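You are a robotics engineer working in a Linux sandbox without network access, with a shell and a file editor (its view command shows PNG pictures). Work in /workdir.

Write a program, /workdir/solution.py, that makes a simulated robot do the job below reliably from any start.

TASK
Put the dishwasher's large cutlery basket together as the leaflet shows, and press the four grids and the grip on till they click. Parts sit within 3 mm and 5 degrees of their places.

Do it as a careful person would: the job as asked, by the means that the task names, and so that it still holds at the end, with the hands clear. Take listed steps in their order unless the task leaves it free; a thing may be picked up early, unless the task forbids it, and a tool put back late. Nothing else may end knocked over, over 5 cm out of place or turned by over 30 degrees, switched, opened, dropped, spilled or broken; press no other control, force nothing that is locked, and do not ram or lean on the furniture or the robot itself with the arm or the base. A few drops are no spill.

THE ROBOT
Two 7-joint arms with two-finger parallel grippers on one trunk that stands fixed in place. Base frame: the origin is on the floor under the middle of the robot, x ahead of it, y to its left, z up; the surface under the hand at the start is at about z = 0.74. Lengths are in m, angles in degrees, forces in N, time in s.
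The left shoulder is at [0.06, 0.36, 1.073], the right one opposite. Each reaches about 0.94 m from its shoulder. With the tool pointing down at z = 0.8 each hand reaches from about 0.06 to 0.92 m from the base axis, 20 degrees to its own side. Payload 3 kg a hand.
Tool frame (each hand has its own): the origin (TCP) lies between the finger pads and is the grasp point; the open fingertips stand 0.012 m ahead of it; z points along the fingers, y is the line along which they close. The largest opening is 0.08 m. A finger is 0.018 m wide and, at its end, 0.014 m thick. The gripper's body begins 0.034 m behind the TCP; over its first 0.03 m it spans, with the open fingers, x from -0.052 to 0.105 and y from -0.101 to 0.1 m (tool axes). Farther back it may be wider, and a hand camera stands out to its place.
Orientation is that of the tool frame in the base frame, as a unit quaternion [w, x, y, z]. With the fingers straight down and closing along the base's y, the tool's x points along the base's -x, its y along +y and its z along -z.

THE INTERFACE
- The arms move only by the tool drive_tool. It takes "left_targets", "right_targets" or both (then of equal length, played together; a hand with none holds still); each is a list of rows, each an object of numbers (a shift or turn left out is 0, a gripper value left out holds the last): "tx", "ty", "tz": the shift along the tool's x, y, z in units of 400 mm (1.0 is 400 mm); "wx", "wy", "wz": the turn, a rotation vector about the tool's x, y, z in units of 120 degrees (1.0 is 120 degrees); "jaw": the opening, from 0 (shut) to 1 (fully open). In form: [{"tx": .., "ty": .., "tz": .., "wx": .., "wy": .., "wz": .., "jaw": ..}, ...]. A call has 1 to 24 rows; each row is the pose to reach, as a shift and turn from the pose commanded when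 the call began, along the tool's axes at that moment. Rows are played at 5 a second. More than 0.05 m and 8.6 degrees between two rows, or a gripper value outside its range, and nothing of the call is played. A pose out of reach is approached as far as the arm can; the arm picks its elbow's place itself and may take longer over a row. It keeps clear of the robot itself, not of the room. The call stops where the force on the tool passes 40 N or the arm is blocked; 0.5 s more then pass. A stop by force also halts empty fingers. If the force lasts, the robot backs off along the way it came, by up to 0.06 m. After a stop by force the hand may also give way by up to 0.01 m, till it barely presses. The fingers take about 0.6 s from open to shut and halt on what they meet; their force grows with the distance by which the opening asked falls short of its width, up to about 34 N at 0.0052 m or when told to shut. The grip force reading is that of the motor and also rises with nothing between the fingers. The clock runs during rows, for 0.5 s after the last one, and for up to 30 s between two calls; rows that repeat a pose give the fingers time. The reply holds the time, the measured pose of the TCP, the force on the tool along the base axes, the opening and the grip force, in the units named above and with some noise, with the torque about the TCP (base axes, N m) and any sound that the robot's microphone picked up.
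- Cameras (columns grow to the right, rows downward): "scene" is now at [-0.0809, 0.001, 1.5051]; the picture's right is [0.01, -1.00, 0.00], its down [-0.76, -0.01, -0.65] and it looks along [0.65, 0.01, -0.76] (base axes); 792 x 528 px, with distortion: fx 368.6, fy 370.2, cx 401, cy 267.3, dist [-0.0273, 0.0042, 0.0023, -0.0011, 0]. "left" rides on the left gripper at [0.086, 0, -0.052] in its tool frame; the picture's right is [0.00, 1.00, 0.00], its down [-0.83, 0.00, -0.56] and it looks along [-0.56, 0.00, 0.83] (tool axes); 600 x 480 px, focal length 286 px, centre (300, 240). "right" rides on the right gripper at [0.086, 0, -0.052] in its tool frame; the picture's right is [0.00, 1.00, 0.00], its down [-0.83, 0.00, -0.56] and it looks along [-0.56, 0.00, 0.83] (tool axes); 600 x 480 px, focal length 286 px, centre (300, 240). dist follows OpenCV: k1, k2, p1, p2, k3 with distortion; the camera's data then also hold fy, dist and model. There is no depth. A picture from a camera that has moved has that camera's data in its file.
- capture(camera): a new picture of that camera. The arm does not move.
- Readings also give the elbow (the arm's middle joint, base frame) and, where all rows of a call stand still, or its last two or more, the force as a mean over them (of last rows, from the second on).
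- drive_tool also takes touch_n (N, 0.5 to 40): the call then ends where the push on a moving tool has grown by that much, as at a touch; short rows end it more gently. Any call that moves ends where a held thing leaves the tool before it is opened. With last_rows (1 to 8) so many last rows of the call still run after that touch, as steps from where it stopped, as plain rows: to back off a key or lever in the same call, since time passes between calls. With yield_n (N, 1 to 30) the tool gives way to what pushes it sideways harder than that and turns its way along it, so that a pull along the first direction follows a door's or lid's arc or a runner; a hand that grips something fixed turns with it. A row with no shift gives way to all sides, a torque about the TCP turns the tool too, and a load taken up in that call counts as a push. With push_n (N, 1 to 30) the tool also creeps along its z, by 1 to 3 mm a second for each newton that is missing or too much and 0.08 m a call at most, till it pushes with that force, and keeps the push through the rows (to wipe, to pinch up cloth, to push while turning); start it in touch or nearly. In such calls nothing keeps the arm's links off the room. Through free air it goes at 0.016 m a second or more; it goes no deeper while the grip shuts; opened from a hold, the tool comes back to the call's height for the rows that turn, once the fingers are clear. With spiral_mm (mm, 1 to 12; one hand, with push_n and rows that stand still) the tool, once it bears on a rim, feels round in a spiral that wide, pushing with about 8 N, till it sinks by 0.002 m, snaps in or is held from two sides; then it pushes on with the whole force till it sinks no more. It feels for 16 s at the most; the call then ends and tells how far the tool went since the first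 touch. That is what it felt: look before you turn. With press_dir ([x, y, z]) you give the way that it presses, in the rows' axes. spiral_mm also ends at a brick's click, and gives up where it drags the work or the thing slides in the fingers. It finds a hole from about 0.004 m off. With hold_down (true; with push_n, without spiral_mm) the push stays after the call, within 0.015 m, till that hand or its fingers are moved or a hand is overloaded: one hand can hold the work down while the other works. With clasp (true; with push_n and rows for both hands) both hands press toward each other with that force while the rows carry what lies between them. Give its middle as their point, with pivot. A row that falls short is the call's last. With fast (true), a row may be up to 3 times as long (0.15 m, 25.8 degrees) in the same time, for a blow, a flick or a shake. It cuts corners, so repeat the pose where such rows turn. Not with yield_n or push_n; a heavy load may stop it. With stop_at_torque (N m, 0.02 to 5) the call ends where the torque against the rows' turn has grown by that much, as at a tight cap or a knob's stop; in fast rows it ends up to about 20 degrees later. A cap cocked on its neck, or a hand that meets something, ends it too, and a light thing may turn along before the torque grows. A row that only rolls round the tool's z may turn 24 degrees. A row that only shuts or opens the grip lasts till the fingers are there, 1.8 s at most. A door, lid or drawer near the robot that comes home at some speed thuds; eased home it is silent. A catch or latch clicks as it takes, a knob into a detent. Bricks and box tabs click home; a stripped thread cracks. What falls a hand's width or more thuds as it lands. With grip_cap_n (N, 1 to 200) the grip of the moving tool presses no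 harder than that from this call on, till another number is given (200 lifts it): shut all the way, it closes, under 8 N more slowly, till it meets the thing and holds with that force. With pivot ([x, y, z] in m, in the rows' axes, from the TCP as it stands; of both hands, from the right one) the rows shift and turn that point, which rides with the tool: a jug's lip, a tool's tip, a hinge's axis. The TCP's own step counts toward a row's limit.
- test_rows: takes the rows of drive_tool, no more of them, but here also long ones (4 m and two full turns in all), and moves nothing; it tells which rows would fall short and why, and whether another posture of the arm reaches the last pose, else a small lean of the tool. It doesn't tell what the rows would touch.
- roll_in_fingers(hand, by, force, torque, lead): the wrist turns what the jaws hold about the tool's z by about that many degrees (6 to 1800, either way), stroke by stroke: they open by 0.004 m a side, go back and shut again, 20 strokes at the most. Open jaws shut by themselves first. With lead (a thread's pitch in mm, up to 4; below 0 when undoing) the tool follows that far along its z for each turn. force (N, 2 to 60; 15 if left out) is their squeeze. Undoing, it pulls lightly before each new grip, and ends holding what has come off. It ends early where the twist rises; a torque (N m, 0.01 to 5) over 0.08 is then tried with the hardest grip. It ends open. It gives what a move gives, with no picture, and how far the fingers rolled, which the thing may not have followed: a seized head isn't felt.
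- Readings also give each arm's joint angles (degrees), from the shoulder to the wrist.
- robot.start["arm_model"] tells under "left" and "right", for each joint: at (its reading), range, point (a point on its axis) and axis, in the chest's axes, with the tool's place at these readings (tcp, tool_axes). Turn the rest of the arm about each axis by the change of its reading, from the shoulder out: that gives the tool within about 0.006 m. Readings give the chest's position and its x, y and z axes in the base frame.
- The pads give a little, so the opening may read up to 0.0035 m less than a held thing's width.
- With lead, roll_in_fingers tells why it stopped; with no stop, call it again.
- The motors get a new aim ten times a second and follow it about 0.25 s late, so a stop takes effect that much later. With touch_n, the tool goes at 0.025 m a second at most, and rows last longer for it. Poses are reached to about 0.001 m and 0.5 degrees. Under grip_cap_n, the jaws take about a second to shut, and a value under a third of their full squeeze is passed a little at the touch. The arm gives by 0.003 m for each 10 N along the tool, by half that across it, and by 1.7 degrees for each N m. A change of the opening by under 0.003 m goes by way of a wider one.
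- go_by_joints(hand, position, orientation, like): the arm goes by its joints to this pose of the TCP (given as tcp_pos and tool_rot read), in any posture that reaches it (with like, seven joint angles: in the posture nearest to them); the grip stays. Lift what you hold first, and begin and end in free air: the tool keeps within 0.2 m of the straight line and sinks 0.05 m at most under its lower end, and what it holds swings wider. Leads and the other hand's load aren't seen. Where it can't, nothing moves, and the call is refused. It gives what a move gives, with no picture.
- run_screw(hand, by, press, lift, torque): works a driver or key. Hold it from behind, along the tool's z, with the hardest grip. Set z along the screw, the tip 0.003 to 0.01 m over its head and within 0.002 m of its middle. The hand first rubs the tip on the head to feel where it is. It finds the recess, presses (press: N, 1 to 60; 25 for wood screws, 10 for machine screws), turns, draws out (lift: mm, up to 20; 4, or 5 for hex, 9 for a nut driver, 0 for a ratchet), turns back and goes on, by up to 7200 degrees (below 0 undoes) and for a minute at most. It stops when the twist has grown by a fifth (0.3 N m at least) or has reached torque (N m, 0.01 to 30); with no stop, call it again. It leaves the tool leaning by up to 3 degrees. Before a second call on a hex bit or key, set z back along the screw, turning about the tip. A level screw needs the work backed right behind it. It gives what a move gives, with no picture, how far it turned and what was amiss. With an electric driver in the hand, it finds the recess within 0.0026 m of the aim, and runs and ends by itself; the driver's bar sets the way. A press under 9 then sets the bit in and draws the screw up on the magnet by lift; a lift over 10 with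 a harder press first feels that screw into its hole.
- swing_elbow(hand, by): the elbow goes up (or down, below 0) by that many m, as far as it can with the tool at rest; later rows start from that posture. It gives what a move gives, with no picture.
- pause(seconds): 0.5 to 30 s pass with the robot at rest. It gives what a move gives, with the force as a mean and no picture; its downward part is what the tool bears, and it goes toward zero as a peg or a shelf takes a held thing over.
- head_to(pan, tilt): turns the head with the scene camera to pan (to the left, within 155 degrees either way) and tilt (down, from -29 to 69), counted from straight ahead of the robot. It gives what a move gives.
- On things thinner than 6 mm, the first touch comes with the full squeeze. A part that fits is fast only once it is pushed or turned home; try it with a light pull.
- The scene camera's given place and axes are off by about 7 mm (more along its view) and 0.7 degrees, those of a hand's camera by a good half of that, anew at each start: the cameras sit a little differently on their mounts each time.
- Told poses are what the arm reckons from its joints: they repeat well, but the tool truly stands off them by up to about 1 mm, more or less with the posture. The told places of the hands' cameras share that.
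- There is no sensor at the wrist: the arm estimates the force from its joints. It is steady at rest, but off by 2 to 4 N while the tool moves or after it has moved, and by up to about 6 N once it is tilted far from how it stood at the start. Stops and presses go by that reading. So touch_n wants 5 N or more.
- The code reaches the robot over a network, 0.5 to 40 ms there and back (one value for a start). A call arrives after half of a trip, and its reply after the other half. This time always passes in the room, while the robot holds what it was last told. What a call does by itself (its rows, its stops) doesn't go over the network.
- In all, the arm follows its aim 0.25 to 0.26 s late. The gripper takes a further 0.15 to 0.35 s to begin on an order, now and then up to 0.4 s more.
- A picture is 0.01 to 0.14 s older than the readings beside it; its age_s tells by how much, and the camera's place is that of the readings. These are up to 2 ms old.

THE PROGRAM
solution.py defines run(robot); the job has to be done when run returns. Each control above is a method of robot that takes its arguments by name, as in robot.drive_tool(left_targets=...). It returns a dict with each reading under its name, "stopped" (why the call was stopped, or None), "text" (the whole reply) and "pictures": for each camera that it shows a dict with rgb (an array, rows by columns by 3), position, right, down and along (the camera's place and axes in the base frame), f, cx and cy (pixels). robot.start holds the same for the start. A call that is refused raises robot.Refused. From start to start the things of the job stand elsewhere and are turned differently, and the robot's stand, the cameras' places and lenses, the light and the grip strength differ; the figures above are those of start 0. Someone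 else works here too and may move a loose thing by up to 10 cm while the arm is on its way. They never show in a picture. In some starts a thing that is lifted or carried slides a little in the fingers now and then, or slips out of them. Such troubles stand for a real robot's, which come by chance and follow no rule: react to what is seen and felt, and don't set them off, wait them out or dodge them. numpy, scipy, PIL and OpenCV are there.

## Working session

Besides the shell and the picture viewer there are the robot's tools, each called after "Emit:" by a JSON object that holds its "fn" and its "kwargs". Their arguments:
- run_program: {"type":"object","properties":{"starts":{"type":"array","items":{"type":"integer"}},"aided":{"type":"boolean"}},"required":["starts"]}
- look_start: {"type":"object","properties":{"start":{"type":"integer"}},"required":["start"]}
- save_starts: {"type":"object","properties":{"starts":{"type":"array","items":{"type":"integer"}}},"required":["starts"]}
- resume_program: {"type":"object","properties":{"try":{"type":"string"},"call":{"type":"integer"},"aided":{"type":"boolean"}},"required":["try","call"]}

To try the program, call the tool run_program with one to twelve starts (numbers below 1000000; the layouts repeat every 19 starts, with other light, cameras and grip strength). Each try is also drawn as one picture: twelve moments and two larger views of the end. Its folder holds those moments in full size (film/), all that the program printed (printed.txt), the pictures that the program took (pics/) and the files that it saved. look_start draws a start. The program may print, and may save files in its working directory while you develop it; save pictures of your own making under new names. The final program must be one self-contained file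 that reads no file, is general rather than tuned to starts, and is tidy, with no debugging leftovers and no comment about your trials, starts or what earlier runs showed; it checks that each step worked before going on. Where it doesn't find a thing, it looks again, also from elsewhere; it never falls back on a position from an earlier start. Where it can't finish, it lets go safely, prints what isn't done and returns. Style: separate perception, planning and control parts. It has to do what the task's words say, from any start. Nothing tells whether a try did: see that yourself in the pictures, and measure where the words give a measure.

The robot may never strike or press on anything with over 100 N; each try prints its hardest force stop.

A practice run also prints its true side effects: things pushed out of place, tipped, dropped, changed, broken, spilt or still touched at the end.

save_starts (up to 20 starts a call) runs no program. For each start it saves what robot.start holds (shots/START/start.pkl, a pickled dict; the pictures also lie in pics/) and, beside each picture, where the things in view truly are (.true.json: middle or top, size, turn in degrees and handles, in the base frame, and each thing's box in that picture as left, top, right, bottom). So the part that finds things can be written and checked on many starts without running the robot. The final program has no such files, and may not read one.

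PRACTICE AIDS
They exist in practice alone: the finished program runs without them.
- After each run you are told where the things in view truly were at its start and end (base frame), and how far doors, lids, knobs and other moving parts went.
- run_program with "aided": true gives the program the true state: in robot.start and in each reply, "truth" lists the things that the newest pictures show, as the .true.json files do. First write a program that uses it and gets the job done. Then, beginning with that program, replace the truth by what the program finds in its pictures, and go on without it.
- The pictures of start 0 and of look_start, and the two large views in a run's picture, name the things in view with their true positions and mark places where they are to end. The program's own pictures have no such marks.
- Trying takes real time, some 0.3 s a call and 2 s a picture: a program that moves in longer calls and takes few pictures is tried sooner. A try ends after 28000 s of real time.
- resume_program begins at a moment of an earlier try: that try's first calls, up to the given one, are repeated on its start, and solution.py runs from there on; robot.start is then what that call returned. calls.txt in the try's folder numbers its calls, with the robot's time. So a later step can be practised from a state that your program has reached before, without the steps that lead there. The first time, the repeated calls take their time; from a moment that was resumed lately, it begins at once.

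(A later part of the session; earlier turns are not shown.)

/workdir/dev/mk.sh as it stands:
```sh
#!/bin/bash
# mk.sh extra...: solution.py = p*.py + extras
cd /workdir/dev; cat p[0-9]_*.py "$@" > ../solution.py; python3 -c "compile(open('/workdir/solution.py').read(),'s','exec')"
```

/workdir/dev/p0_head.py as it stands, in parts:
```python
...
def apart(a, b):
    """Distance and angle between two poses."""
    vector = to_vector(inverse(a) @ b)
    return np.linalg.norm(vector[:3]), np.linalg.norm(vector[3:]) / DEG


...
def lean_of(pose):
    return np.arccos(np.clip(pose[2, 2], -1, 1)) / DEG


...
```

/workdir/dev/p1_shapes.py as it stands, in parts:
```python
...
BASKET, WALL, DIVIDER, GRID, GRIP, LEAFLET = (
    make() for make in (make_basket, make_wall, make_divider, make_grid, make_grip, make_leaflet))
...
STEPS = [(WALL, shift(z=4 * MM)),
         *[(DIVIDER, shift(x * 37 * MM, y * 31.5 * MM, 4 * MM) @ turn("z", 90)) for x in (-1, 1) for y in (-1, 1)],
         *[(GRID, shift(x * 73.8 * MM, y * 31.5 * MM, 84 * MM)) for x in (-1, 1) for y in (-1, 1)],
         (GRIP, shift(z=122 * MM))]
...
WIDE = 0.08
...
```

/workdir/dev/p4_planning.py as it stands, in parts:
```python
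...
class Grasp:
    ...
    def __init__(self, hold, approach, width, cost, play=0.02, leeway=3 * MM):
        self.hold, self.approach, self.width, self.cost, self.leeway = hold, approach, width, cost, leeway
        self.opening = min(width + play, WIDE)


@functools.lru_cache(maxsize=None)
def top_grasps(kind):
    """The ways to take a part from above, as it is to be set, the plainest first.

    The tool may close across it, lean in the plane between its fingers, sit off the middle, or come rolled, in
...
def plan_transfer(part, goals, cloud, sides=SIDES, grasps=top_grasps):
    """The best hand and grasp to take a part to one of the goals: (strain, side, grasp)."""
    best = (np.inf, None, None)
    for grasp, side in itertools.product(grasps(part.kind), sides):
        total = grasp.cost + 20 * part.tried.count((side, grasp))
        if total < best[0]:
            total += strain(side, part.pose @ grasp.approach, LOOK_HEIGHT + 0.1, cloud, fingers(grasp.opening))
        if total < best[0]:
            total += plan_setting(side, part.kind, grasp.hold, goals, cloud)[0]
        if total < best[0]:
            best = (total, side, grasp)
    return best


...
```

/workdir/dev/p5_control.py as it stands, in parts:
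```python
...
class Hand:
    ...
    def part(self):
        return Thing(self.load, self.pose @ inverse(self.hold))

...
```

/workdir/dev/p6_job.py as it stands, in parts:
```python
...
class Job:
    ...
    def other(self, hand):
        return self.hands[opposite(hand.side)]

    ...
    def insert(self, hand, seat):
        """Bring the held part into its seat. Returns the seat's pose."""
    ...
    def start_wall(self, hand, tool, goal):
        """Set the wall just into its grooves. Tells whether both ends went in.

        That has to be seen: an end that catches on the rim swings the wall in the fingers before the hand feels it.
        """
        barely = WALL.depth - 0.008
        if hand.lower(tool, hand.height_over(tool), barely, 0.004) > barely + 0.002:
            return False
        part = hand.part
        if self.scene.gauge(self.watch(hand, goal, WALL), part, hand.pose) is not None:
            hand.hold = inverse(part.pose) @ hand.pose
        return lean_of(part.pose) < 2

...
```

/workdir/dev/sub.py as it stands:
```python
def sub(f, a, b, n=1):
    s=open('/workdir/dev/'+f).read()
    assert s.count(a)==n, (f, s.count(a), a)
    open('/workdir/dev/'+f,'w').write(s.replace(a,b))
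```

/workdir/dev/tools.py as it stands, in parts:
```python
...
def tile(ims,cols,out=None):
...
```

Emit:
{"fn": "run_program", "kwargs": {"starts": [88,91,119,3], "aided": true}}

```text
start 88: the program ran to its end; ended at 215 s after 100 calls; force stops 0; side effects: none; picture: runs/028_start88/film.png
truly, at the start (base frame, m): large cutlery basket middle [0.75, 0.207, 0.786], turned -68.0 degrees; handle wall middle [0.625, 0.528, 0.808], turned -96.0 degrees; small divider middle [0.724, 0.573, 0.788], turned -96.0 degrees; small divider middle [0.714, 0.464, 0.788], turned -96.0 degrees; small divider middle [0.819, 0.564, 0.788], turned -96.0 degrees; small divider middle [0.808, 0.454, 0.788], turned -96.0 degrees; spoon grid middle [0.81, -0.175, 0.756], turned 104.0 degrees; spoon grid middle [0.894, -0.284, 0.757], turned -166.0 degrees; spoon grid middle [0.538, -0.073, 0.752], turned -109.0 degrees; spoon grid middle [0.677, -0.329, 0.758], turned 97.0 degrees; handle grip middle [0.803, -0.037, 0.748], turned -92.0 degrees; parts tray middle [0.729, 0.517, 0.754], turned -96.0 degrees; parts tray middle [0.775, -0.225, 0.746], turned -90.0 degrees
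truly, at the end (base frame, m): large cutlery basket middle [0.75, 0.207, 0.786], turned -68.0 degrees; handle wall middle [0.75, 0.207, 0.808], turned 112.0 degrees; small divider middle [0.725, 0.573, 0.788], turned -96.0 degrees; small divider middle [0.714, 0.464, 0.788], turned -96.0 degrees; small divider middle [0.819, 0.564, 0.788], turned -96.0 degrees; small divider middle [0.808, 0.454, 0.788], turned -96.0 degrees; spoon grid middle [0.81, -0.175, 0.756], turned 104.0 degrees; spoon grid middle [0.894, -0.284, 0.757], turned -166.0 degrees; spoon grid middle [0.538, -0.073, 0.752], turned -109.0 degrees; spoon grid middle [0.677, -0.329, 0.758], turned 97.0 degrees; handle grip middle [0.803, -0.037, 0.748], turned -92.0 degrees
The basket is put together.
calls 100 pics 25 sim 215 real 443 cpu 111 blocked 0

start 91: the program ran to its end; ended at 192 s after 99 calls; force stops 0; side effects: none; picture: runs/028_start91/film.png
truly, at the start (base frame, m): large cutlery basket middle [0.654, 0.111, 0.786], turned -98.0 degrees; handle wall middle [0.599, 0.456, 0.808], turned -81.0 degrees; small divider middle [0.684, 0.526, 0.788], turned -81.0 degrees; small divider middle [0.702, 0.417, 0.788], turned -81.0 degrees; small divider middle [0.778, 0.541, 0.788], turned -81.0 degrees; small divider middle [0.795, 0.432, 0.788], turned -81.0 degrees; spoon grid middle [0.59, -0.261, 0.756], turned 15.0 degrees; spoon grid middle [0.475, 0.097, 0.752], turned 43.0 degrees; spoon grid middle [0.643, -0.134, 0.756], turned -78.0 degrees; spoon grid middle [0.599, -0.348, 0.756], turned -87.0 degrees; handle grip middle [0.803, -0.351, 0.752], turned -156.0 degrees; parts tray middle [0.703, 0.473, 0.754], turned -81.0 degrees; parts tray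 middle [0.692, -0.286, 0.746], turned -87.0 degrees
truly, at the end (base frame, m): large cutlery basket middle [0.654, 0.11, 0.786], turned -98.0 degrees; handle wall middle [0.654, 0.109, 0.808], turned -98.0 degrees; small divider middle [0.684, 0.526, 0.788], turned -81.0 degrees; small divider middle [0.702, 0.417, 0.788], turned -81.0 degrees; small divider middle [0.778, 0.541, 0.788], turned -81.0 degrees; small divider middle [0.795, 0.432, 0.788], turned -81.0 degrees; spoon grid middle [0.59, -0.261, 0.756], turned 15.0 degrees; spoon grid middle [0.475, 0.097, 0.752], turned 43.0 degrees; spoon grid middle [0.643, -0.134, 0.756], turned -78.0 degrees; spoon grid middle [0.599, -0.348, 0.756], turned -87.0 degrees; handle grip middle [0.803, -0.351, 0.752], turned -156.0 degrees; dish soap bar middle [0.605, -0.65, 0.748], turned -87.0 degrees
The basket is put together.
calls 99 pics 27 sim 192 real 395 cpu 94 blocked 0

start 119: the program ran to its end; ended at 269 s after 101 calls; force stops 0; side effects: none; picture: runs/028_start119/film.png
truly, at the start (base frame, m): large cutlery basket middle [0.463, 0.021, 0.786], turned -24.0 degrees; handle wall middle [0.566, 0.428, 0.808], turned -97.0 degrees; small divider middle [0.668, 0.471, 0.788], turned -97.0 degrees; small divider middle [0.653, 0.362, 0.788], turned -97.0 degrees; small divider middle [0.762, 0.458, 0.788], turned -97.0 degrees; small divider middle [0.748, 0.349, 0.788], turned -97.0 degrees; spoon grid middle [0.688, -0.338, 0.756], turned 164.0 degrees; spoon grid middle [0.756, -0.205, 0.758], turned 152.0 degrees; spoon grid middle [0.646, -0.169, 0.755], turned -141.0 degrees; spoon grid middle [0.72, -0.463, 0.758], turned -145.0 degrees; handle grip middle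 [0.581, -0.354, 0.752], turned 155.0 degrees; parts tray middle [0.683, -0.334, 0.746], turned -91.0 degrees
truly, at the end (base frame, m): large cutlery basket middle [0.463, 0.02, 0.786], turned -24.0 degrees; handle wall middle [0.464, 0.02, 0.808], turned 156.0 degrees; small divider middle [0.668, 0.471, 0.788], turned -97.0 degrees; small divider middle [0.654, 0.362, 0.788], turned -97.0 degrees; small divider middle [0.762, 0.458, 0.788], turned -97.0 degrees; small divider middle [0.748, 0.349, 0.788], turned -97.0 degrees; spoon grid middle [0.688, -0.338, 0.756], turned 164.0 degrees; spoon grid middle [0.756, -0.205, 0.758], turned 152.0 degrees; spoon grid middle [0.646, -0.169, 0.755], turned -141.0 degrees; spoon grid middle [0.72, -0.463, 0.758], turned -145.0 degrees; handle grip middle [0.581, -0.354, 0.752], turned 155.0 degrees; dish soap bar middle [0.605, -0.7, 0.748], turned -87.0 degrees
The basket is put together.
calls 101 pics 29 sim 269 real 630 cpu 176 blocked 0

start 3: the program ran to its end; ended at 226 s after 96 calls; force stops 0; side effects: none; picture: runs/028_start3/film.png
truly, at the start (base frame, m): large cutlery basket middle [0.622, 0.019, 0.786], turned -36.0 degrees; handle wall middle [0.593, 0.387, 0.808], turned -91.0 degrees; small divider middle [0.689, 0.44, 0.788], turned -91.0 degrees; small divider middle [0.687, 0.33, 0.788], turned -91.0 degrees; small divider middle [0.784, 0.439, 0.788], turned -91.0 degrees; small divider middle [0.782, 0.329, 0.788], turned -91.0 degrees; spoon grid middle [0.547, -0.191, 0.755], turned 58.0 degrees; spoon grid middle [0.663, -0.278, 0.757], turned 133.0 degrees; spoon grid middle [0.718, -0.458, 0.757], turned -163.0 degrees; spoon grid middle [0.593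, -0.39, 0.756], turned 135.0 degrees; handle grip middle [0.83, -0.349, 0.752], turned -149.0 degrees; parts tray middle [0.707, -0.366, 0.746], turned -95.0 degrees; parts tray middle [0.698, 0.385, 0.754], turned -91.0 degrees; cutlery basket leaflet middle [0.951, 0.006, 0.873], turned -90.0 degrees
truly, at the end (base frame, m): large cutlery basket middle [0.621, 0.019, 0.786], turned -36.0 degrees; handle wall middle [0.622, 0.019, 0.808], turned -36.0 degrees; small divider middle [0.689, 0.44, 0.788], turned -91.0 degrees; small divider middle [0.687, 0.33, 0.788], turned -91.0 degrees; small divider middle [0.784, 0.439, 0.788], turned -91.0 degrees; small divider middle [0.782, 0.329, 0.788], turned -91.0 degrees; spoon grid middle [0.547, -0.191, 0.755], turned 58.0 degrees; spoon grid middle [0.663, -0.278, 0.757], turned 133.0 degrees; spoon grid middle [0.718, -0.458, 0.757], turned -163.0 degrees; spoon grid middle [0.593, -0.39, 0.756], turned 135.0 degrees; handle grip middle [0.83, -0.349, 0.752], turned -149.0 degrees
The basket is put together.
calls 96 pics 25 sim 226 real 478 cpu 126 blocked 0
```

```bash
cd /workdir; for s in 88 91 119 3; do echo == $s; grep -E 'gauge|START|enter |handle wall \[|basket \[|stopped|offset' runs/028_start$s/log.txt | sed -n '/gauge/,$p' | cut -c1-130 ; done | grep -v 'enter corr'
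```

```text
== 88
  > gauge 7.6s True 0.83/0.79/1045 0.82/0.39/441 sway [-0.86 -0.76 -1.56 -0.12  0.1   0.  ]
        basket [749.6 206.4 740. ] yaw 112.3 lean 0.0 err [-0.4 -0.6  0. ] 0.3
        handle wall [750.1 206.2 892.2] yaw -67.7 lean 0.2 err [ 0.3  0.3 -0.8] 0.3
  > START False lean 0.6 h 82.9
      track basket [ 0.98 -1.14 -0.59  0.08 -0.25  0.38] 0.77/0.77/515
      track basket [-0.98  0.91 -0.43  0.15 -0.01 -0.37] 0.83/0.83/651
      track handle wall [ 4.71 -0.16 -1.    0.09 -2.14 -0.25] 0.81/0.23/612
  > gauge 8.7s True 0.81/0.79/1160 0.84/0.39/642 sway [-0.14 -0.66 -0.88 -0.04 -0.08 -0.03]
        basket [749.8 206.5 740. ] yaw 112.3 lean 0.0 err [-0.2 -0.5  0. ] 0.3
        handle wall [752.6 202.5 846.2] yaw -67.9 lean 2.2 err [ 0.4 -0.4 -0.8] 0.1
  > START False lean 0.4 h 82.4
      track basket [ 0.92 -0.16  0.3   0.11  0.03 -0.21] 0.75/0.75/413
      track basket [-0.89  0.02 -0.48  0.04  0.03  0.2 ] 0.80/0.80/605
      track handle wall [-3.75 -0.11  0.2  -0.13  1.76  0.05] 0.65/0.25/206
  > gauge 6.3s True 0.79/0.78/1032 0.76/0.75/241 sway [-0.91 -0.92 -0.58  0.02  0.11 -0.18]
        basket [749.9 206.6 740. ] yaw 112.3 lean 0.0 err [-0.1 -0.4  0. ] 0.3
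        handle wall [746.9 208.6 847.1] yaw -67.6 lean 1.9 err [ 0.2 -1.1 -0.9] 0.4
   80 l t=171 n=6 p=[753.9 208.5 954.8] y=-68 l=0 F=[-1. -0.  1.] g=3.4 T8 stopped in row 6 (left hand): the force on the tool cha
  > START False lean 0.2 h 87.3
      track basket [ 0.81  0.07 -0.02  0.1   0.1  -0.22] 0.72/0.72/379
      track basket [-1.03  0.1  -0.42  0.14  0.04  0.24] 0.81/0.81/621
      track handle wall [ 0.4  -0.7  -0.18 -0.19 -0.1   0.07] 0.78/0.76/336
  > gauge 7.4s True 0.79/0.75/1021 0.67/0.12/295 sway [-1.33 -0.65 -0.95 -0.    0.12 -0.08]
        basket [749.9 206.3 740. ] yaw 112.4 lean 0.0 err [-0.1 -0.7  0. ] 0.4
        handle wall [750.9 207.5 846.4] yaw -67.4 lean 0.2 err [ 0.9  0.7 -1.6] 0.6
      track basket [ 0.66  0.16 -0.87  0.38  0.27 -0.26] 0.73/0.73/309
      track basket [-0.87 -0.   -0.44  0.16  0.01  0.26] 0.77/0.77/609
      track handle wall [ 0.13 -0.08  0.73  0.1   0.14 -0.1 ] 0.57/0.23/232
      track handle wall [10.5  -0.42  3.67  0.1  -4.27 -0.41] 0.31/0.30/111
      track handle wall [-45.76  -0.49  29.35  -0.02  19.68   0.59] 0.24/0.22/89
  > gauge 11.6s True 0.76/0.75/928 0.61/0.26/241 sway [-1.3  -1.09 -1.56 -0.14  0.13 -0.11]
        basket [749.9 206.  740. ] yaw 112.4 lean 0.0 err [-0.1 -1.   0. ] 0.4
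        handle wall [750.3 206.5 823.4] yaw -67.4 lean 0.3 err [ 0.9  0.4 -1.6] 0.6
  > START True lean 0.3 h 79.2
  > enter handle wall True [0.47 0.45 1.28 0.06 0.08 0.03]
      track basket [ 0.93  0.13 -0.8   0.09  0.33 -0.38] 0.77/0.77/456
      track basket [-0.88  0.71 -0.47  0.11 -0.04  0.16] 0.76/0.76/561
  > offset_from_seat 5.0s [-0.26 -0.92 -0.09 -0.4  -0.18 -0.01]
== 91
  > gauge 5.4s True 0.79/0.76/1049 0.85/0.55/367 sway [-0.16  0.12  0.98 -0.02  0.1  -0.09]
        basket [653.2 110.3 740. ] yaw 82.4 lean 0.0 err [-0.8 -0.7  0. ] 0.4
        handle wall [654.9 111.4 890.3] yaw 82.5 lean 0.3 err [-0.3  0.7 -1.7] -0.5
  > START False lean 0.6 h 82.3
      track basket [-0.19 -1.27  0.09  0.05 -0.03 -0.03] 0.83/0.83/354
      track basket [ 0.42  1.23 -0.03 -0.    0.11  0.02] 0.78/0.78/619
      track handle wall [ 2.43  0.75  0.47  0.18 -1.76 -0.2 ] 0.90/0.72/485
  > gauge 7.6s True 0.80/0.78/977 0.90/0.66/490 sway [ 1.55 -0.61 -0.63 -0.04 -0.02 -0.21]
        basket [653.3 110.5 740. ] yaw 82.4 lean 0.0 err [-0.7 -0.5  0. ] 0.4
        handle wall [653.  113.4 848.1] yaw 82.3 lean 1.9 err [-0.3  0.3 -0.9] 0.3
      track basket [-0.05 -0.8   0.24 -0.04 -0.02 -0.22] 0.74/0.74/309
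      track basket [-0.14  0.57 -0.19  0.07  0.04  0.23] 0.77/0.77/649
      track handle wall [-7.12  0.77  0.17  0.68  2.93  0.34] 0.83/0.80/340
  > gauge 6.2s True 0.79/0.77/986 0.74/0.25/301 sway [-0.81 -0.02 -0.06  0.08  0.19 -0.1 ]
        basket [653.6 110.3 740. ] yaw 82.4 lean 0.0 err [-0.4 -0.7  0. ] 0.4
        handle wall [653.7 100.1 825.6] yaw 82.9 lean 3.3 err [ 0.3  0.7 -0.5] -0.1
  > START False lean 3.3 h 81.8
      track basket [-0.44 -0.22 -0.39  0.23  0.06 -0.19] 0.88/0.88/462
      track basket [ 0.43  0.37 -0.04  0.02  0.17  0.19] 0.78/0.78/620
      track handle wall [-1.61 -0.51  1.6  -0.26  0.33 -0.11] 0.64/0.34/179
  > gauge 5.8s True 0.82/0.78/1080 0.64/0.28/173 sway [-0.46  1.05  0.7   0.05  0.13 -0.1 ]
        basket [653.3 110.3 740. ] yaw 82.4 lean 0.0 err [-0.7 -0.7  0. ] 0.4
        handle wall [653.7 109.1 848.6] yaw 82.3 lean 0.5 err [-0.1 -0.4 -0.4] 0.3
   79 l t=154 n=5 p=[648.5 109.4 955.6] y=-98 l=2 F=[-0.  2.  2.] g=3.4 T8 stopped in row 5 (left hand): the force on the tool cha
  > START False lean 0.2 h 87.6
      track basket [-0.63 -0.76 -0.47  0.23  0.07 -0.18] 0.82/0.82/437
      track basket [ 0.67  0.28 -0.31 -0.08  0.15  0.16] 0.79/0.79/634
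      track handle wall [ 0.6   0.77  0.4   0.16  0.09 -0.03] 0.73/0.71/262
  > gauge 6.2s True 0.81/0.80/1078 0.74/0.72/263 sway [-0.55  1.03  0.92  0.06  0.11 -0.13]
        basket [653.7 110.4 740. ] yaw 82.4 lean 0.0 err [-0.3 -0.6  0. ] 0.4
        handle wall [652.6 110.4 847.3] yaw 82.8 lean 0.3 err [-0.1  0.6 -0.7] -0.2
      track basket [-0.62 -0.24 -0.6   0.26  0.04 -0.22] 0.80/0.80/362
      track basket [ 0.81  0.45 -0.25  0.16  0.08  0.23] 0.75/0.75/615
      track handle wall [-0.67  0.37 -0.95  0.12 -0.    0.04] 0.71/0.69/220
  > gauge 6.1s True 0.76/0.74/979 0.74/0.72/228 sway [-0.93  0.8   0.82 -0.01  0.15 -0.16]
        basket [653.5 110.6 740. ] yaw 82.4 lean 0.0 err [-0.5 -0.4  0. ] 0.4
        handle wall [654.  110.1 823.7] yaw 82.5 lean 0.2 err [-0.2  0.2 -0.3] 0.5
  > START True lean 0.2 h 80.7
   91 l t=176 n=18 p=[654.6 108.4 867.7] y=-98 l=2 F=[2. 1. 0.] g=3.4 T8 stopped in row 18 (left hand): the force on the tool chan
  > enter handle wall True [-0.33  1.19 -0.22 -0.22  0.04  0.09]
      track basket [-2.12 -1.26 -0.27  0.21  0.12 -0.27] 0.76/0.76/441
      track basket [ 1.05  0.81 -0.1   0.08  0.05  0.09] 0.75/0.75/581
  > offset_from_seat 4.5s [-1.13  0.75 -0.63  0.21  0.25 -0.01]
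== 119
  > gauge 7.4s True 0.79/0.71/1012 0.83/0.26/455 sway [ 0.15 -0.57 -0.5   0.03  0.16  0.32]
        basket [462.9  19.1 740. ] yaw 156.2 lean 0.0 err [-0.1 -1.9  0. ] 0.2
        handle wall [462.   20.9 890.5] yaw -22.9 lean 0.3 err [-0.3  0.8 -1.5] 0.1
      track basket [ 0.19 -2.5  -0.45 -0.38  0.06 -0.02] 0.52/0.52/194
      track basket [ 3.72  3.15  0.28 -0.05  0.15 -0.88] 0.48/0.48/53
      track basket [-0.    2.46  0.14 -0.01 -0.07  0.03] 0.79/0.79/674
      track handle wall [ 5.89  0.57  0.16  0.31 -2.88 -0.1 ] 0.70/0.40/294
  > gauge 16.9s True 0.75/0.64/915 0.68/0.30/298 sway [ 0.18  0.45 -1.08  0.08  0.16  0.18]
        basket [462.7  19.2 740. ] yaw 156.2 lean 0.0 err [-0.3 -1.8  0. ] 0.2
        handle wall [473.2  14.9 825.6] yaw -24.3 lean 3.5 err [-0.5  0.3 -0.6] 0.7
  > START False lean 3.5 h 81.2
      track basket [-0.27 -5.67 -2.21  0.13 -0.39  1.67] 0.71/0.71/375
      track basket [ 0.37  5.83  0.15  0.   -0.05 -1.69] 0.84/0.84/681
      track handle wall [ 0.92  0.24 -1.09  0.14 -0.24 -0.06] 0.82/0.16/517
  > gauge 7.4s True 0.78/0.67/1030 0.85/0.36/537 sway [ 1.37 -1.1  -1.23 -0.07 -0.01  0.33]
        basket [462.8  19.  740. ] yaw 156.2 lean 0.0 err [-0.2 -2.   0. ] 0.2
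        handle wall [463.8  18.7 846.9] yaw -24.2 lean 0.5 err [-0.7 -0.6 -1.1] -0.2
      track basket [-0.83 -3.08  0.05  0.12  0.18  0.64] 0.59/0.59/217
      track basket [ 2.8  -4.89 -0.02 -0.15  0.14  1.14] 0.56/0.56/217
      track basket [-2.11 -0.78 -1.62 -0.08 -0.05  1.21] 0.49/0.49/65
      track basket [ 0.89  2.65  0.16 -0.05 -0.03 -0.62] 0.82/0.82/703
      track handle wall [-6.5   0.09 -0.66 -0.15  2.6   0.3 ] 0.73/0.29/282
  > gauge 18.7s True 0.77/0.64/955 0.71/0.24/281 sway [ 0.96  0.01 -1.01  0.04  0.1   0.23]
        basket [462.9  19.4 740. ] yaw 156.2 lean 0.0 err [-0.1 -1.6  0. ] 0.2
        handle wall [454.1  22.5 826. ] yaw -23.5 lean 2.8 err [-1.  -0.4 -1.1] 0.5
  > START False lean 2.8 h 81.5
      track basket [-0.55 -2.4  -0.64 -0.24  0.01  0.22] 0.65/0.65/337
      track basket [ 0.54  2.82  0.14  0.04 -0.05 -0.23] 0.83/0.83/679
      track handle wall [-0.58 -0.24  0.11  0.03  0.26  0.03] 0.66/0.19/227
  > gauge 16.3s True 0.76/0.65/1028 0.77/0.73/265 sway [ 1.82  0.08 -0.86  0.02  0.03  0.24]
        basket [462.8  19.  740. ] yaw 156.2 lean 0.0 err [-0.2 -2.   0. ] 0.2
        handle wall [461.7  17.1 847.9] yaw -23.8 lean 0.8 err [-0.5 -0.5 -0.1] 0.2
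   81 l t=198 n=5 p=[465.4  22.6 955.3] y=-24 l=1 F=[2. 1. 2.] g=3.4 T8 stopped in row 5 (left hand): the force on the tool change
  > START False lean 0.4 h 86.8
      track basket [-0.69 -2.73 -0.27 -0.2   0.24  0.38] 0.68/0.68/331
      track basket [ 0.58  2.65 -0.08 -0.05 -0.02 -0.38] 0.84/0.84/699
      track handle wall [ 0.38  0.24 -0.71  0.23  0.01  0.08] 0.84/0.73/377
  > gauge 17.3s True 0.78/0.67/1030 0.85/0.75/386 sway [ 0.94 -1.13 -1.41 -0.07  0.09  0.2 ]
        basket [463.  19. 740.] yaw 156.2 lean 0.0 err [-0. -2.  0.] 0.2
        handle wall [462.9  19.4 847.3] yaw -23.8 lean 0.4 err [-1.  -1.  -0.7] 0.2
      track basket [-0.87 -3.41 -0.42  0.23  0.1   0.72] 0.54/0.54/194
      track basket [ 2.74 -6.02 -0.54 -0.07  0.12  1.58] 0.58/0.58/210
      track basket [ 0.16  3.31  0.17 -0.13 -0.01 -0.71] 0.79/0.79/653
      track handle wall [-0.18  0.    0.31 -0.04 -0.02  0.09] 0.79/0.63/314
  > gauge 17.1s True 0.73/0.61/886 0.79/0.63/315 sway [ 0.85 -0.79 -1.45 -0.02  0.13  0.1 ]
        basket [463.6  18.7 740. ] yaw 156.2 lean 0.0 err [-0.4 -1.3  0. ] 0.2
        handle wall [463.8  18.9 824.9] yaw -23.6 lean 0.5 err [-0.7 -1.1 -1.1] 0.4
  > START True lean 0.5 h 80.5
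   93 l t=243 n=18 p=[463.2  19.3 867.5] y=-25 l=1 F=[0. 1. 4.] g=3.4 T8 stopped in row 18 (left hand): the force on the tool chan
  > enter handle wall True [ 0.07  0.14  1.41  0.16 -0.06  0.3 ]
      track basket [-0.2  -2.01  0.17 -0.23  0.08 -0.24] 0.67/0.67/335
      track basket [ 2.6  -4.8   0.21 -0.26  0.1   0.95] 0.66/0.66/325
      track basket [ 0.68  2.39 -0.17 -0.04 -0.07 -0.17] 0.77/0.77/595
  > offset_from_seat 15.8s [-0.17  0.73 -0.73  0.52 -0.14 -0.09]
== 3
  > gauge 7.5s True 0.80/0.75/1020 0.83/0.40/447 sway [ 1.79 -0.85  0.47 -0.12 -0.06  0.28]
        basket [621.2  19.9 740. ] yaw 144.2 lean 0.0 err [-0.8  0.9  0. ] 0.2
        handle wall [619.8  19.5 890.7] yaw 144.3 lean 0.0 err [-0.2  0.5 -0.3] 0.3
  > START False lean 0.6 h 82.8
      track basket [-1.86 -0.6  -0.11 -0.28 -0.05  0.61] 0.85/0.85/496
      track basket [ 2.24  0.8  -0.18 -0.11 -0.19 -0.63] 0.77/0.77/594
      track handle wall [ 3.67  0.28  0.13 -0.08 -1.78 -0.59] 0.89/0.46/636
  > gauge 8.4s True 0.82/0.78/1109 0.92/0.63/657 sway [ 1.15 -0.8   0.16 -0.09  0.02  0.31]
        basket [620.9  19.9 740. ] yaw 144.2 lean 0.0 err [-1.1  0.9  0. ] 0.2
        handle wall [618.1  22.5 847.3] yaw 143.5 lean 1.7 err [-0.5  0.2 -0.8] 0.5
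   66 l t=153 n=6 p=[625.6  16.9 953.4] y=-36 l=3 F=[-0.  0.  2.] g=3.2 T8 stopped in row 6 (left hand): the force on the tool cha
  > START False lean 0.5 h 84.5
      track basket [-1.65 -0.99  0.58 -0.34  0.14  0.24] 0.82/0.82/458
      track basket [ 1.24  1.    0.15 -0.1  -0.15 -0.23] 0.79/0.79/605
      track handle wall [-1.82  0.17  0.63  0.25  0.77 -0.01] 0.74/0.72/231
  > gauge 6.7s True 0.82/0.79/1051 0.73/0.72/227 sway [ 0.99 -0.62  0.49 -0.07 -0.02  0.32]
        basket [621.2  19.6 740. ] yaw 144.2 lean 0.0 err [-0.8  0.6  0. ] 0.2
        handle wall [622.9  19.  848.1] yaw 143.9 lean 0.6 err [0.3 0.4 0.1] -0.1
   75 l t=166 n=6 p=[619.6  14.9 955.8] y=-36 l=1 F=[ 1. -0. -1.] g=3.2 T8 stopped in row 6 (left hand): the force on the tool cha
  > START False lean 0.1 h 87.2
      track basket [-1.67 -0.5   0.33 -0.26  0.08  0.19] 0.79/0.79/412
      track basket [ 1.97  0.54  0.07  0.12 -0.13 -0.17] 0.78/0.78/604
      track handle wall [-0.33  0.17 -0.33  0.11  0.27 -0.04] 0.79/0.66/348
  > gauge 7.2s True 0.78/0.78/1004 0.69/0.16/315 sway [ 0.93 -0.16  1.08 -0.09  0.02  0.25]
        basket [621.1  19.9 740. ] yaw 144.2 lean 0.0 err [-0.9  0.9  0. ] 0.2
        handle wall [620.7  20.7 847. ] yaw 144.1 lean 0.3 err [-0.4  1.4 -1. ] 0.1
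      track basket [-1.9  -0.09  0.46 -0.07  0.24 -0.  ] 0.70/0.70/310
      track basket [ 7.13 -6.05  0.24 -0.06  0.13 -0.76] 0.69/0.69/298
      track basket [ -9.98 -12.83  -0.06  -0.16   0.25   9.28] 0.55/0.55/155
      track basket [ 1.42  1.23 -0.37  0.17  0.13 -4.47] 0.47/0.47/181
      track basket [ 1.68  0.46  0.05  0.09 -0.2  -0.02] 0.76/0.76/595
      track handle wall [-0.7   0.52  0.36 -0.   -0.   -0.02] 0.71/0.71/286
  > gauge 23.6s True 0.74/0.72/887 0.72/0.72/292 sway [ 0.48 -0.59  0.36 -0.12  0.07  0.23]
        basket [621.1  19.5 740. ] yaw 144.2 lean 0.0 err [-0.9  0.5  0. ] 0.2
        handle wall [621.8  19.3 824.7] yaw 144.1 lean 0.3 err [-0.2 -0.  -0.3] 0.1
  > START True lean 0.3 h 80.3
   87 l t=208 n=18 p=[621.8  18.5 867.9] y=-36 l=1 F=[ 1. -1. -1.] g=3.2 T8 stopped in row 18 (left hand): the force on the tool c
  > enter handle wall True [-0.05 -0.07  0.98 -0.17  0.04  0.12]
      track basket [-1.26 -1.01  0.31 -0.38  0.07 -0.06] 0.80/0.80/472
      track basket [ 1.49  1.31 -0.21  0.07 -0.27 -0.26] 0.77/0.77/569
  > offset_from_seat 4.9s [-1.08 -0.22 -0.42 -0.01  0.1   0.02]
```

```bash
cd /workdir/dev; cat > /tmp/ed.py <<'EOF'
import sys; sys.path.insert(0,'/workdir/dev')
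from sub import sub
sub('p6_job.py','barely = WALL.depth - 0.008','barely = WALL.depth - 0.01')
sub('p6_job.py','return lean_of(part.pose) < 2','return lean_of(part.pose) < 1.5')
EOF
python3 /tmp/ed.py; cd ..; cat runs/026_start94/printed.txt; ls runs/026_start94/pics/*.png | tail -22 | xargs -n1 basename | tr '\n' ' '; grep -l "get hold" runs/02[2-6]_*/printed.txt; grep -c . runs/026_start94/calls.txt; tail -75 runs/026_start94/calls.txt | tr '\n' ';'
```

```text
Trying again: the grid slipped out of the right hand.
Trying again: the fingers didn't get hold of the grip.
Trying again: the fingers didn't get hold of the grip.
Trying again: the fingers didn't get hold of the grip.
The basket is put together.
273_left.png 274_right.png 278_left.png 279_right.png 288_right.png 291_right.png 301_right.png 304_right.png 307_right.png 318_left.png 319_right.png 328_right.png 331_right.png 334_right.png 341_right.png 344_right.png 352_right.png 355_right.png 362_right.png 365_right.png 376_left.png 377_right.png runs/022_start9/printed.txt
runs/023_start75/printed.txt
runs/026_start94/printed.txt
347
273 483.0 s test_rows;274 484.4 s drive_tool;275 486.8 s drive_tool;276 487.9 s drive_tool;277 489.0 s drive_tool;278 489.0 s test_rows;279 492.5 s drive_tool;280 492.6 s test_rows;281 493.7 s drive_tool;282 493.7 s capture;283 493.7 s capture;284 505.9 s test_rows;285 508.8 s drive_tool;286 511.8 s drive_tool;287 512.9 s drive_tool;288 514.0 s drive_tool;289 514.0 s test_rows;290 517.8 s drive_tool;291 517.8 s capture;292 519.0 s test_rows;293 522.4 s drive_tool;294 522.4 s capture;295 522.7 s test_rows;296 524.8 s drive_tool;297 524.8 s capture;298 525.4 s test_rows;299 526.8 s drive_tool;300 529.4 s drive_tool;301 531.2 s drive_tool;302 531.2 s test_rows;303 535.8 s drive_tool;304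 535.8 s capture;305 536.1 s test_rows;306 538.4 s drive_tool;307 538.4 s capture;308 539.1 s test_rows;309 540.5 s drive_tool;310 543.2 s drive_tool;311 544.3 s drive_tool;312 544.4 s test_rows;313 549.1 s drive_tool;314 549.1 s capture;315 549.4 s test_rows;316 551.5 s drive_tool;317 551.5 s capture;318 552.1 s test_rows;319 553.5 s drive_tool;320 556.1 s drive_tool;321 557.2 s drive_tool;322 557.3 s test_rows;323 561.8 s drive_tool;324 561.8 s capture;325 562.1 s test_rows;326 564.4 s drive_tool;327 564.4 s capture;328 565.1 s test_rows;329 566.5 s drive_tool;330 568.8 s drive_tool;331 569.9 s drive_tool;332 571.0 s drive_tool;333 571.1 s test_rows;334 576.2 s drive_tool;335 576.2 s test_rows;336 577.5 s drive_tool;337 577.5 s capture;338 577.5 s capture;339 591.9 s test_rows;340 593.2 s drive_tool;341 596.3 s drive_tool;342 597.4 s drive_tool;343 598.5 s drive_tool;344 598.5 s test_rows;345 602.8 s drive_tool;346 602.9 s test_rows;347 607.2 s drive_tool;
```

```bash
cd /workdir/dev; python3 - <<'EOF'
from tools import *
d='/workdir/runs/026_start94/pics/'
ims=[]
for n in ('331_right','334_right','341_right','344_right','352_right','355_right','362_right','365_right'):
    a=cv2.imread(d+n+'.png'); a=(255*(a/255.)**0.7).astype(np.uint8); ims.append(cv2.resize(a[110:400,120:480],None,fx=1.2,fy=1.2))
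tile(ims,4,'g94')
EOF
cat ../runs/023_start75/printed.txt; grep -B12 "get hold" ../runs/023_start75/log.txt | cut -c1-190
```

```text
Trying again: the fingers didn't get hold of the grid.
Trying again: a grid isn't where it was.
Trying again: the fingers didn't get hold of the grip.
The basket is put together.
calls 326 pics 71 sim 560 real 1314 cpu 169 blocked 0
   250 pic right
      track grid [ 4.99 -1.41 -3.61  1.11 -1.54  0.64] 0.98/0.98/356
  > confirm 0.4s True grid [ 713.2 -142.1  738.2] yaw 77.9 lean 0.5 err [-0.7 -1.2 -1.3] -0.1
   252 r t=460 n=8 p=[ 713.6 -143.1  823.2] y=-12 l=0 F=[-2. -1. -1.] g=80.0  [16 43  3 -2 44]
   253 pic right
      track grid [ 0.09 -0.02 -0.66 -0.44  0.08  0.01] 0.87/0.83/623
  > confirm 0.7s True grid [ 713.3 -142.1  737.6] yaw 77.9 lean 0.2 err [-0.8 -1.1 -1.9] -0.1
   255 r t=462 n=2 p=[ 712.6 -141.5  809.3] y=-12 l=0 F=[-1.  1.  0.] g=49.9  [16 44  3 -3 43]
   256 r t=465 n=9 p=[ 713.5 -142.5  763. ] y=-12 l=0 F=[-0. -0. -0.] g=49.9 T8 [16 50  3 -3 39]
   257 r t=466 n=1 p=[ 713.6 -142.   763.1] y=-13 l=0 F=[-1.  0. -1.] g=0.0  [16 50  2 -3 39]
   258 r t=468 n=1 p=[ 713.6 -142.   763.1] y=-13 l=0 F=[-0.  0. -1.] g=50.1  [16 50  2 -3 39]
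   259 r t=469 n=3 p=[ 713.2 -141.7  823.2] y=-13 l=0 F=[-0. -0.  0.] g=50.1  [16 43  3 -3 44]
PRINT Trying again: the fingers didn't get hold of the grid.
--
        grip [ 817.  -480.9  741.8] yaw 124.1 lean 2.3 err [ 0.8 -4.2 -2.2] 0.1
   292 r t=514 n=11 p=[ 719.1 -462.8  938.1] y=-10 l=5 F=[-2. -1. -0.] g=79.5  [  4  27 -15   9  46]
   293 pic right
      track grip [ 1.95 -1.7  -1.   -1.31 -1.14  0.29] 0.87/0.87/115
  > confirm 0.2s True grip [ 817.4 -478.3  740.9] yaw 124.5 lean 4.0 err [ 1.1 -1.8 -3.2] 0.5
   295 r t=516 n=8 p=[ 816.7 -479.6  817.1] y=-56 l=4 F=[-1. -0. -1.] g=79.5  [  1  59 -16  22  56]
   296 pic right
      track grip [-0.02  0.77  0.61  2.45  0.86 -0.83] 0.88/0.84/221
  > confirm 0.5s True grip [ 816.7 -478.8  741.4] yaw 123.6 lean 1.5 err [ 0.7 -2.  -2.6] -0.4
   298 r t=518 n=2 p=[ 817.4 -479.5  803.8] y=-57 l=1 F=[0. 0. 1.] g=34.0  [  2  62 -18  20  57]
   299 r t=521 n=9 p=[ 816.8 -478.8  763.9] y=-56 l=2 F=[ 1. -0.  1.] g=34.0 T8 stopped in row 9 (right hand): the force on the tool changed by as much as was asked; the commanded pose now l
   300 r t=522 n=3 p=[ 816.  -479.5  823.3] y=-56 l=2 F=[-0. -0. -0.] g=34.0  [  2  60 -17  19  59]
PRINT Trying again: the fingers didn't get hold of the grip.
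```

View /workdir/pics/g94.png

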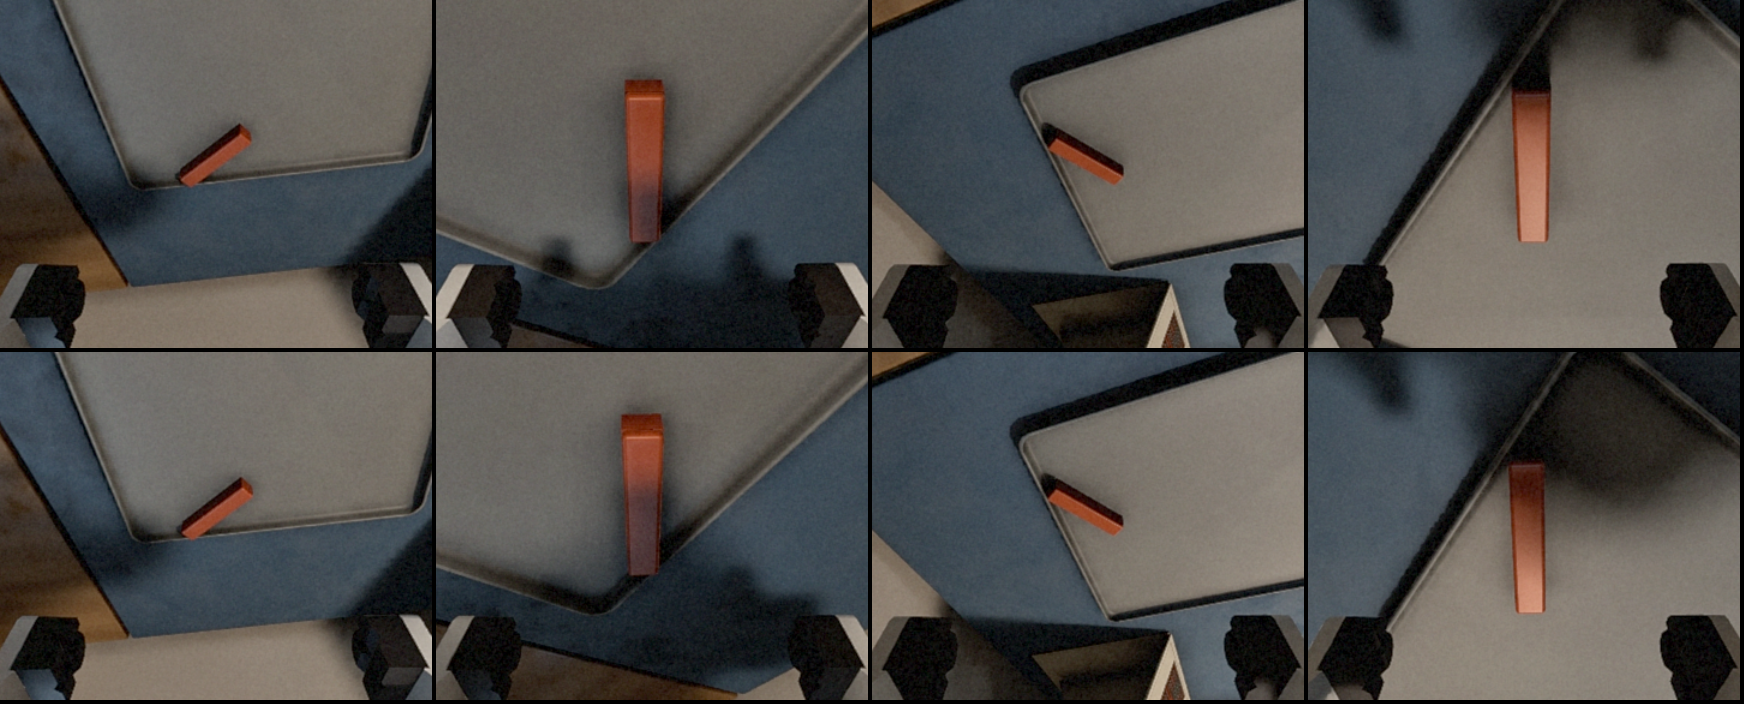

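```bash
cd /workdir/dev; cat > /tmp/ed.py <<'EOF'
import sys; sys.path.insert(0,'/workdir/dev')
from sub import sub
sub('p4_planning.py','''        self.opening = min(width + play, WIDE)

''','''        self.opening = min(width + play, WIDE)

    def resembles(self, other):
        """Do the fingers come down in much the same places?"""
        return self.width == other.width and apart(self.hold, other.hold)[0] < 0.01

''')
sub('p4_planning.py','''        total = grasp.cost + 20 * part.tried.count((side, grasp))
''','''        total = grasp.cost + 15 * part.tried.count((side, grasp))
        total += 20 * sum(grasp.resembles(failed) for _, failed in part.tried)
''')
EOF
python3 /tmp/ed.py; sed -n '/^class Grasp/,/^def top_grasps/p' p4_planning.py; cat > e13.py <<'EOF'

# ---- wall and grip only ----
del STEPS[1:-1]
EOF
./mk.sh dev.py e13.py
```

```text
class Grasp:
    """A way to take a part, given by the tool's poses in the part's frame after and before the fingers close.

    They come down `play` wider than the part, and still get hold of it if a touch stops them `leeway` short.
    """

    def __init__(self, hold, approach, width, cost, play=0.02, leeway=3 * MM):
        self.hold, self.approach, self.width, self.cost, self.leeway = hold, approach, width, cost, leeway
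        self.opening = min(width + play, WIDE)

    def resembles(self, other):
        """Do the fingers come down in much the same places?"""
        return self.width == other.width and apart(self.hold, other.hold)[0] < 0.01


@functools.lru_cache(maxsize=None)
def top_grasps(kind):
```

Emit:
{"fn": "run_program", "kwargs": {"starts": [94,75], "aided": true}}

```text
start 94: the program ran to its end; ended at 304 s after 162 calls; force stops 0; side effects: none; picture: runs/029_start94/film.png
truly, at the start (base frame, m): large cutlery basket middle [0.545, 0.024, 0.786], turned 113.0 degrees; handle wall middle [0.546, 0.375, 0.808], turned -101.0 degrees; small divider middle [0.65, 0.411, 0.788], turned -101.0 degrees; small divider middle [0.629, 0.303, 0.788], turned -101.0 degrees; small divider middle [0.743, 0.393, 0.788], turned -101.0 degrees; small divider middle [0.722, 0.285, 0.788], turned -101.0 degrees; spoon grid middle [0.714, -0.141, 0.752], turned 78.0 degrees; spoon grid middle [0.545, -0.388, 0.758], turned 173.0 degrees; spoon grid middle [0.701, -0.506, 0.756], turned -87.0 degrees; spoon grid middle [0.797, -0.378, 0.756], turned -70.0 degrees; handle grip middle [0.816, -0.477, 0.752], turned -56.0 degrees; parts tray middle [0.684, -0.424, 0.746], turned -92.0 degrees; parts tray middle [0.649, 0.355, 0.754], turned -101.0 degrees
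truly, at the end (base frame, m): large cutlery basket middle [0.545, 0.025, 0.786], turned 114.0 degrees; handle wall middle [0.545, 0.026, 0.808], turned 114.0 degrees; small divider middle [0.65, 0.411, 0.788], turned -101.0 degrees; small divider middle [0.629, 0.303, 0.788], turned -101.0 degrees; small divider middle [0.743, 0.393, 0.788], turned -101.0 degrees; small divider middle [0.722, 0.285, 0.788], turned -101.0 degrees; spoon grid middle [0.714, -0.141, 0.752], turned 78.0 degrees; spoon grid middle [0.545, -0.388, 0.758], turned 173.0 degrees; spoon grid middle [0.701, -0.506, 0.756], turned -87.0 degrees; spoon grid middle [0.798, -0.378, 0.756], turned -70.0 degrees; handle grip middle [0.545, 0.026, 0.87], turned 114.0 degrees
Trying again: the fingers didn't get hold of the grip.
Trying again: no grasp takes the grip to its place.
Trying again: a grip isn't where it was.
Trying again: a grip isn't where it was.
Trying again: the fingers didn't get hold of the grip.
Trying again: a grip isn't where it was.
Trying again: a grip isn't where it was.
Trying again: a grip isn't where it was.
The basket is put together.
calls 162 pics 41 sim 304 real 563 cpu 110 blocked 0

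start 75: the program ran to its end; ended at 274 s after 149 calls; force stops 0; side effects: none; picture: runs/029_start75/film.png
truly, at the start (base frame, m): large cutlery basket middle [0.545, 0.024, 0.786], turned 113.0 degrees; handle wall middle [0.546, 0.375, 0.808], turned -101.0 degrees; small divider middle [0.65, 0.411, 0.788], turned -101.0 degrees; small divider middle [0.629, 0.303, 0.788], turned -101.0 degrees; small divider middle [0.743, 0.392, 0.788], turned -101.0 degrees; small divider middle [0.722, 0.284, 0.788], turned -101.0 degrees; spoon grid middle [0.714, -0.141, 0.752], turned 78.0 degrees; spoon grid middle [0.545, -0.389, 0.758], turned 173.0 degrees; spoon grid middle [0.701, -0.506, 0.756], turned -87.0 degrees; spoon grid middle [0.797, -0.379, 0.756], turned -70.0 degrees; handle grip middle [0.816, -0.477, 0.752], turned -56.0 degrees; parts tray middle [0.684, -0.425, 0.746], turned -92.0 degrees; parts tray middle [0.65, 0.355, 0.754], turned -101.0 degrees
truly, at the end (base frame, m): large cutlery basket middle [0.544, 0.023, 0.786], turned 113.0 degrees; handle wall middle [0.544, 0.023, 0.808], turned 113.0 degrees; small divider middle [0.65, 0.411, 0.788], turned -101.0 degrees; small divider middle [0.629, 0.303, 0.788], turned -101.0 degrees; small divider middle [0.744, 0.392, 0.788], turned -101.0 degrees; small divider middle [0.722, 0.284, 0.788], turned -101.0 degrees; spoon grid middle [0.714, -0.141, 0.752], turned 78.0 degrees; spoon grid middle [0.545, -0.389, 0.758], turned 173.0 degrees; spoon grid middle [0.704, -0.507, 0.756], turned -87.0 degrees; spoon grid middle [0.797, -0.379, 0.756], turned -70.0 degrees; handle grip middle [0.544, 0.023, 0.87], turned 113.0 degrees
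Trying again: the fingers didn't get hold of the grip.
Trying again: the fingers didn't get hold of the grip.
Trying again: the fingers didn't get hold of the grip.
Trying again: the fingers didn't get hold of the grip.
Trying again: a grip isn't where it was.
Trying again: a grip isn't where it was.
The basket is put together.
calls 149 pics 36 sim 274 real 539 cpu 112 blocked 0
```

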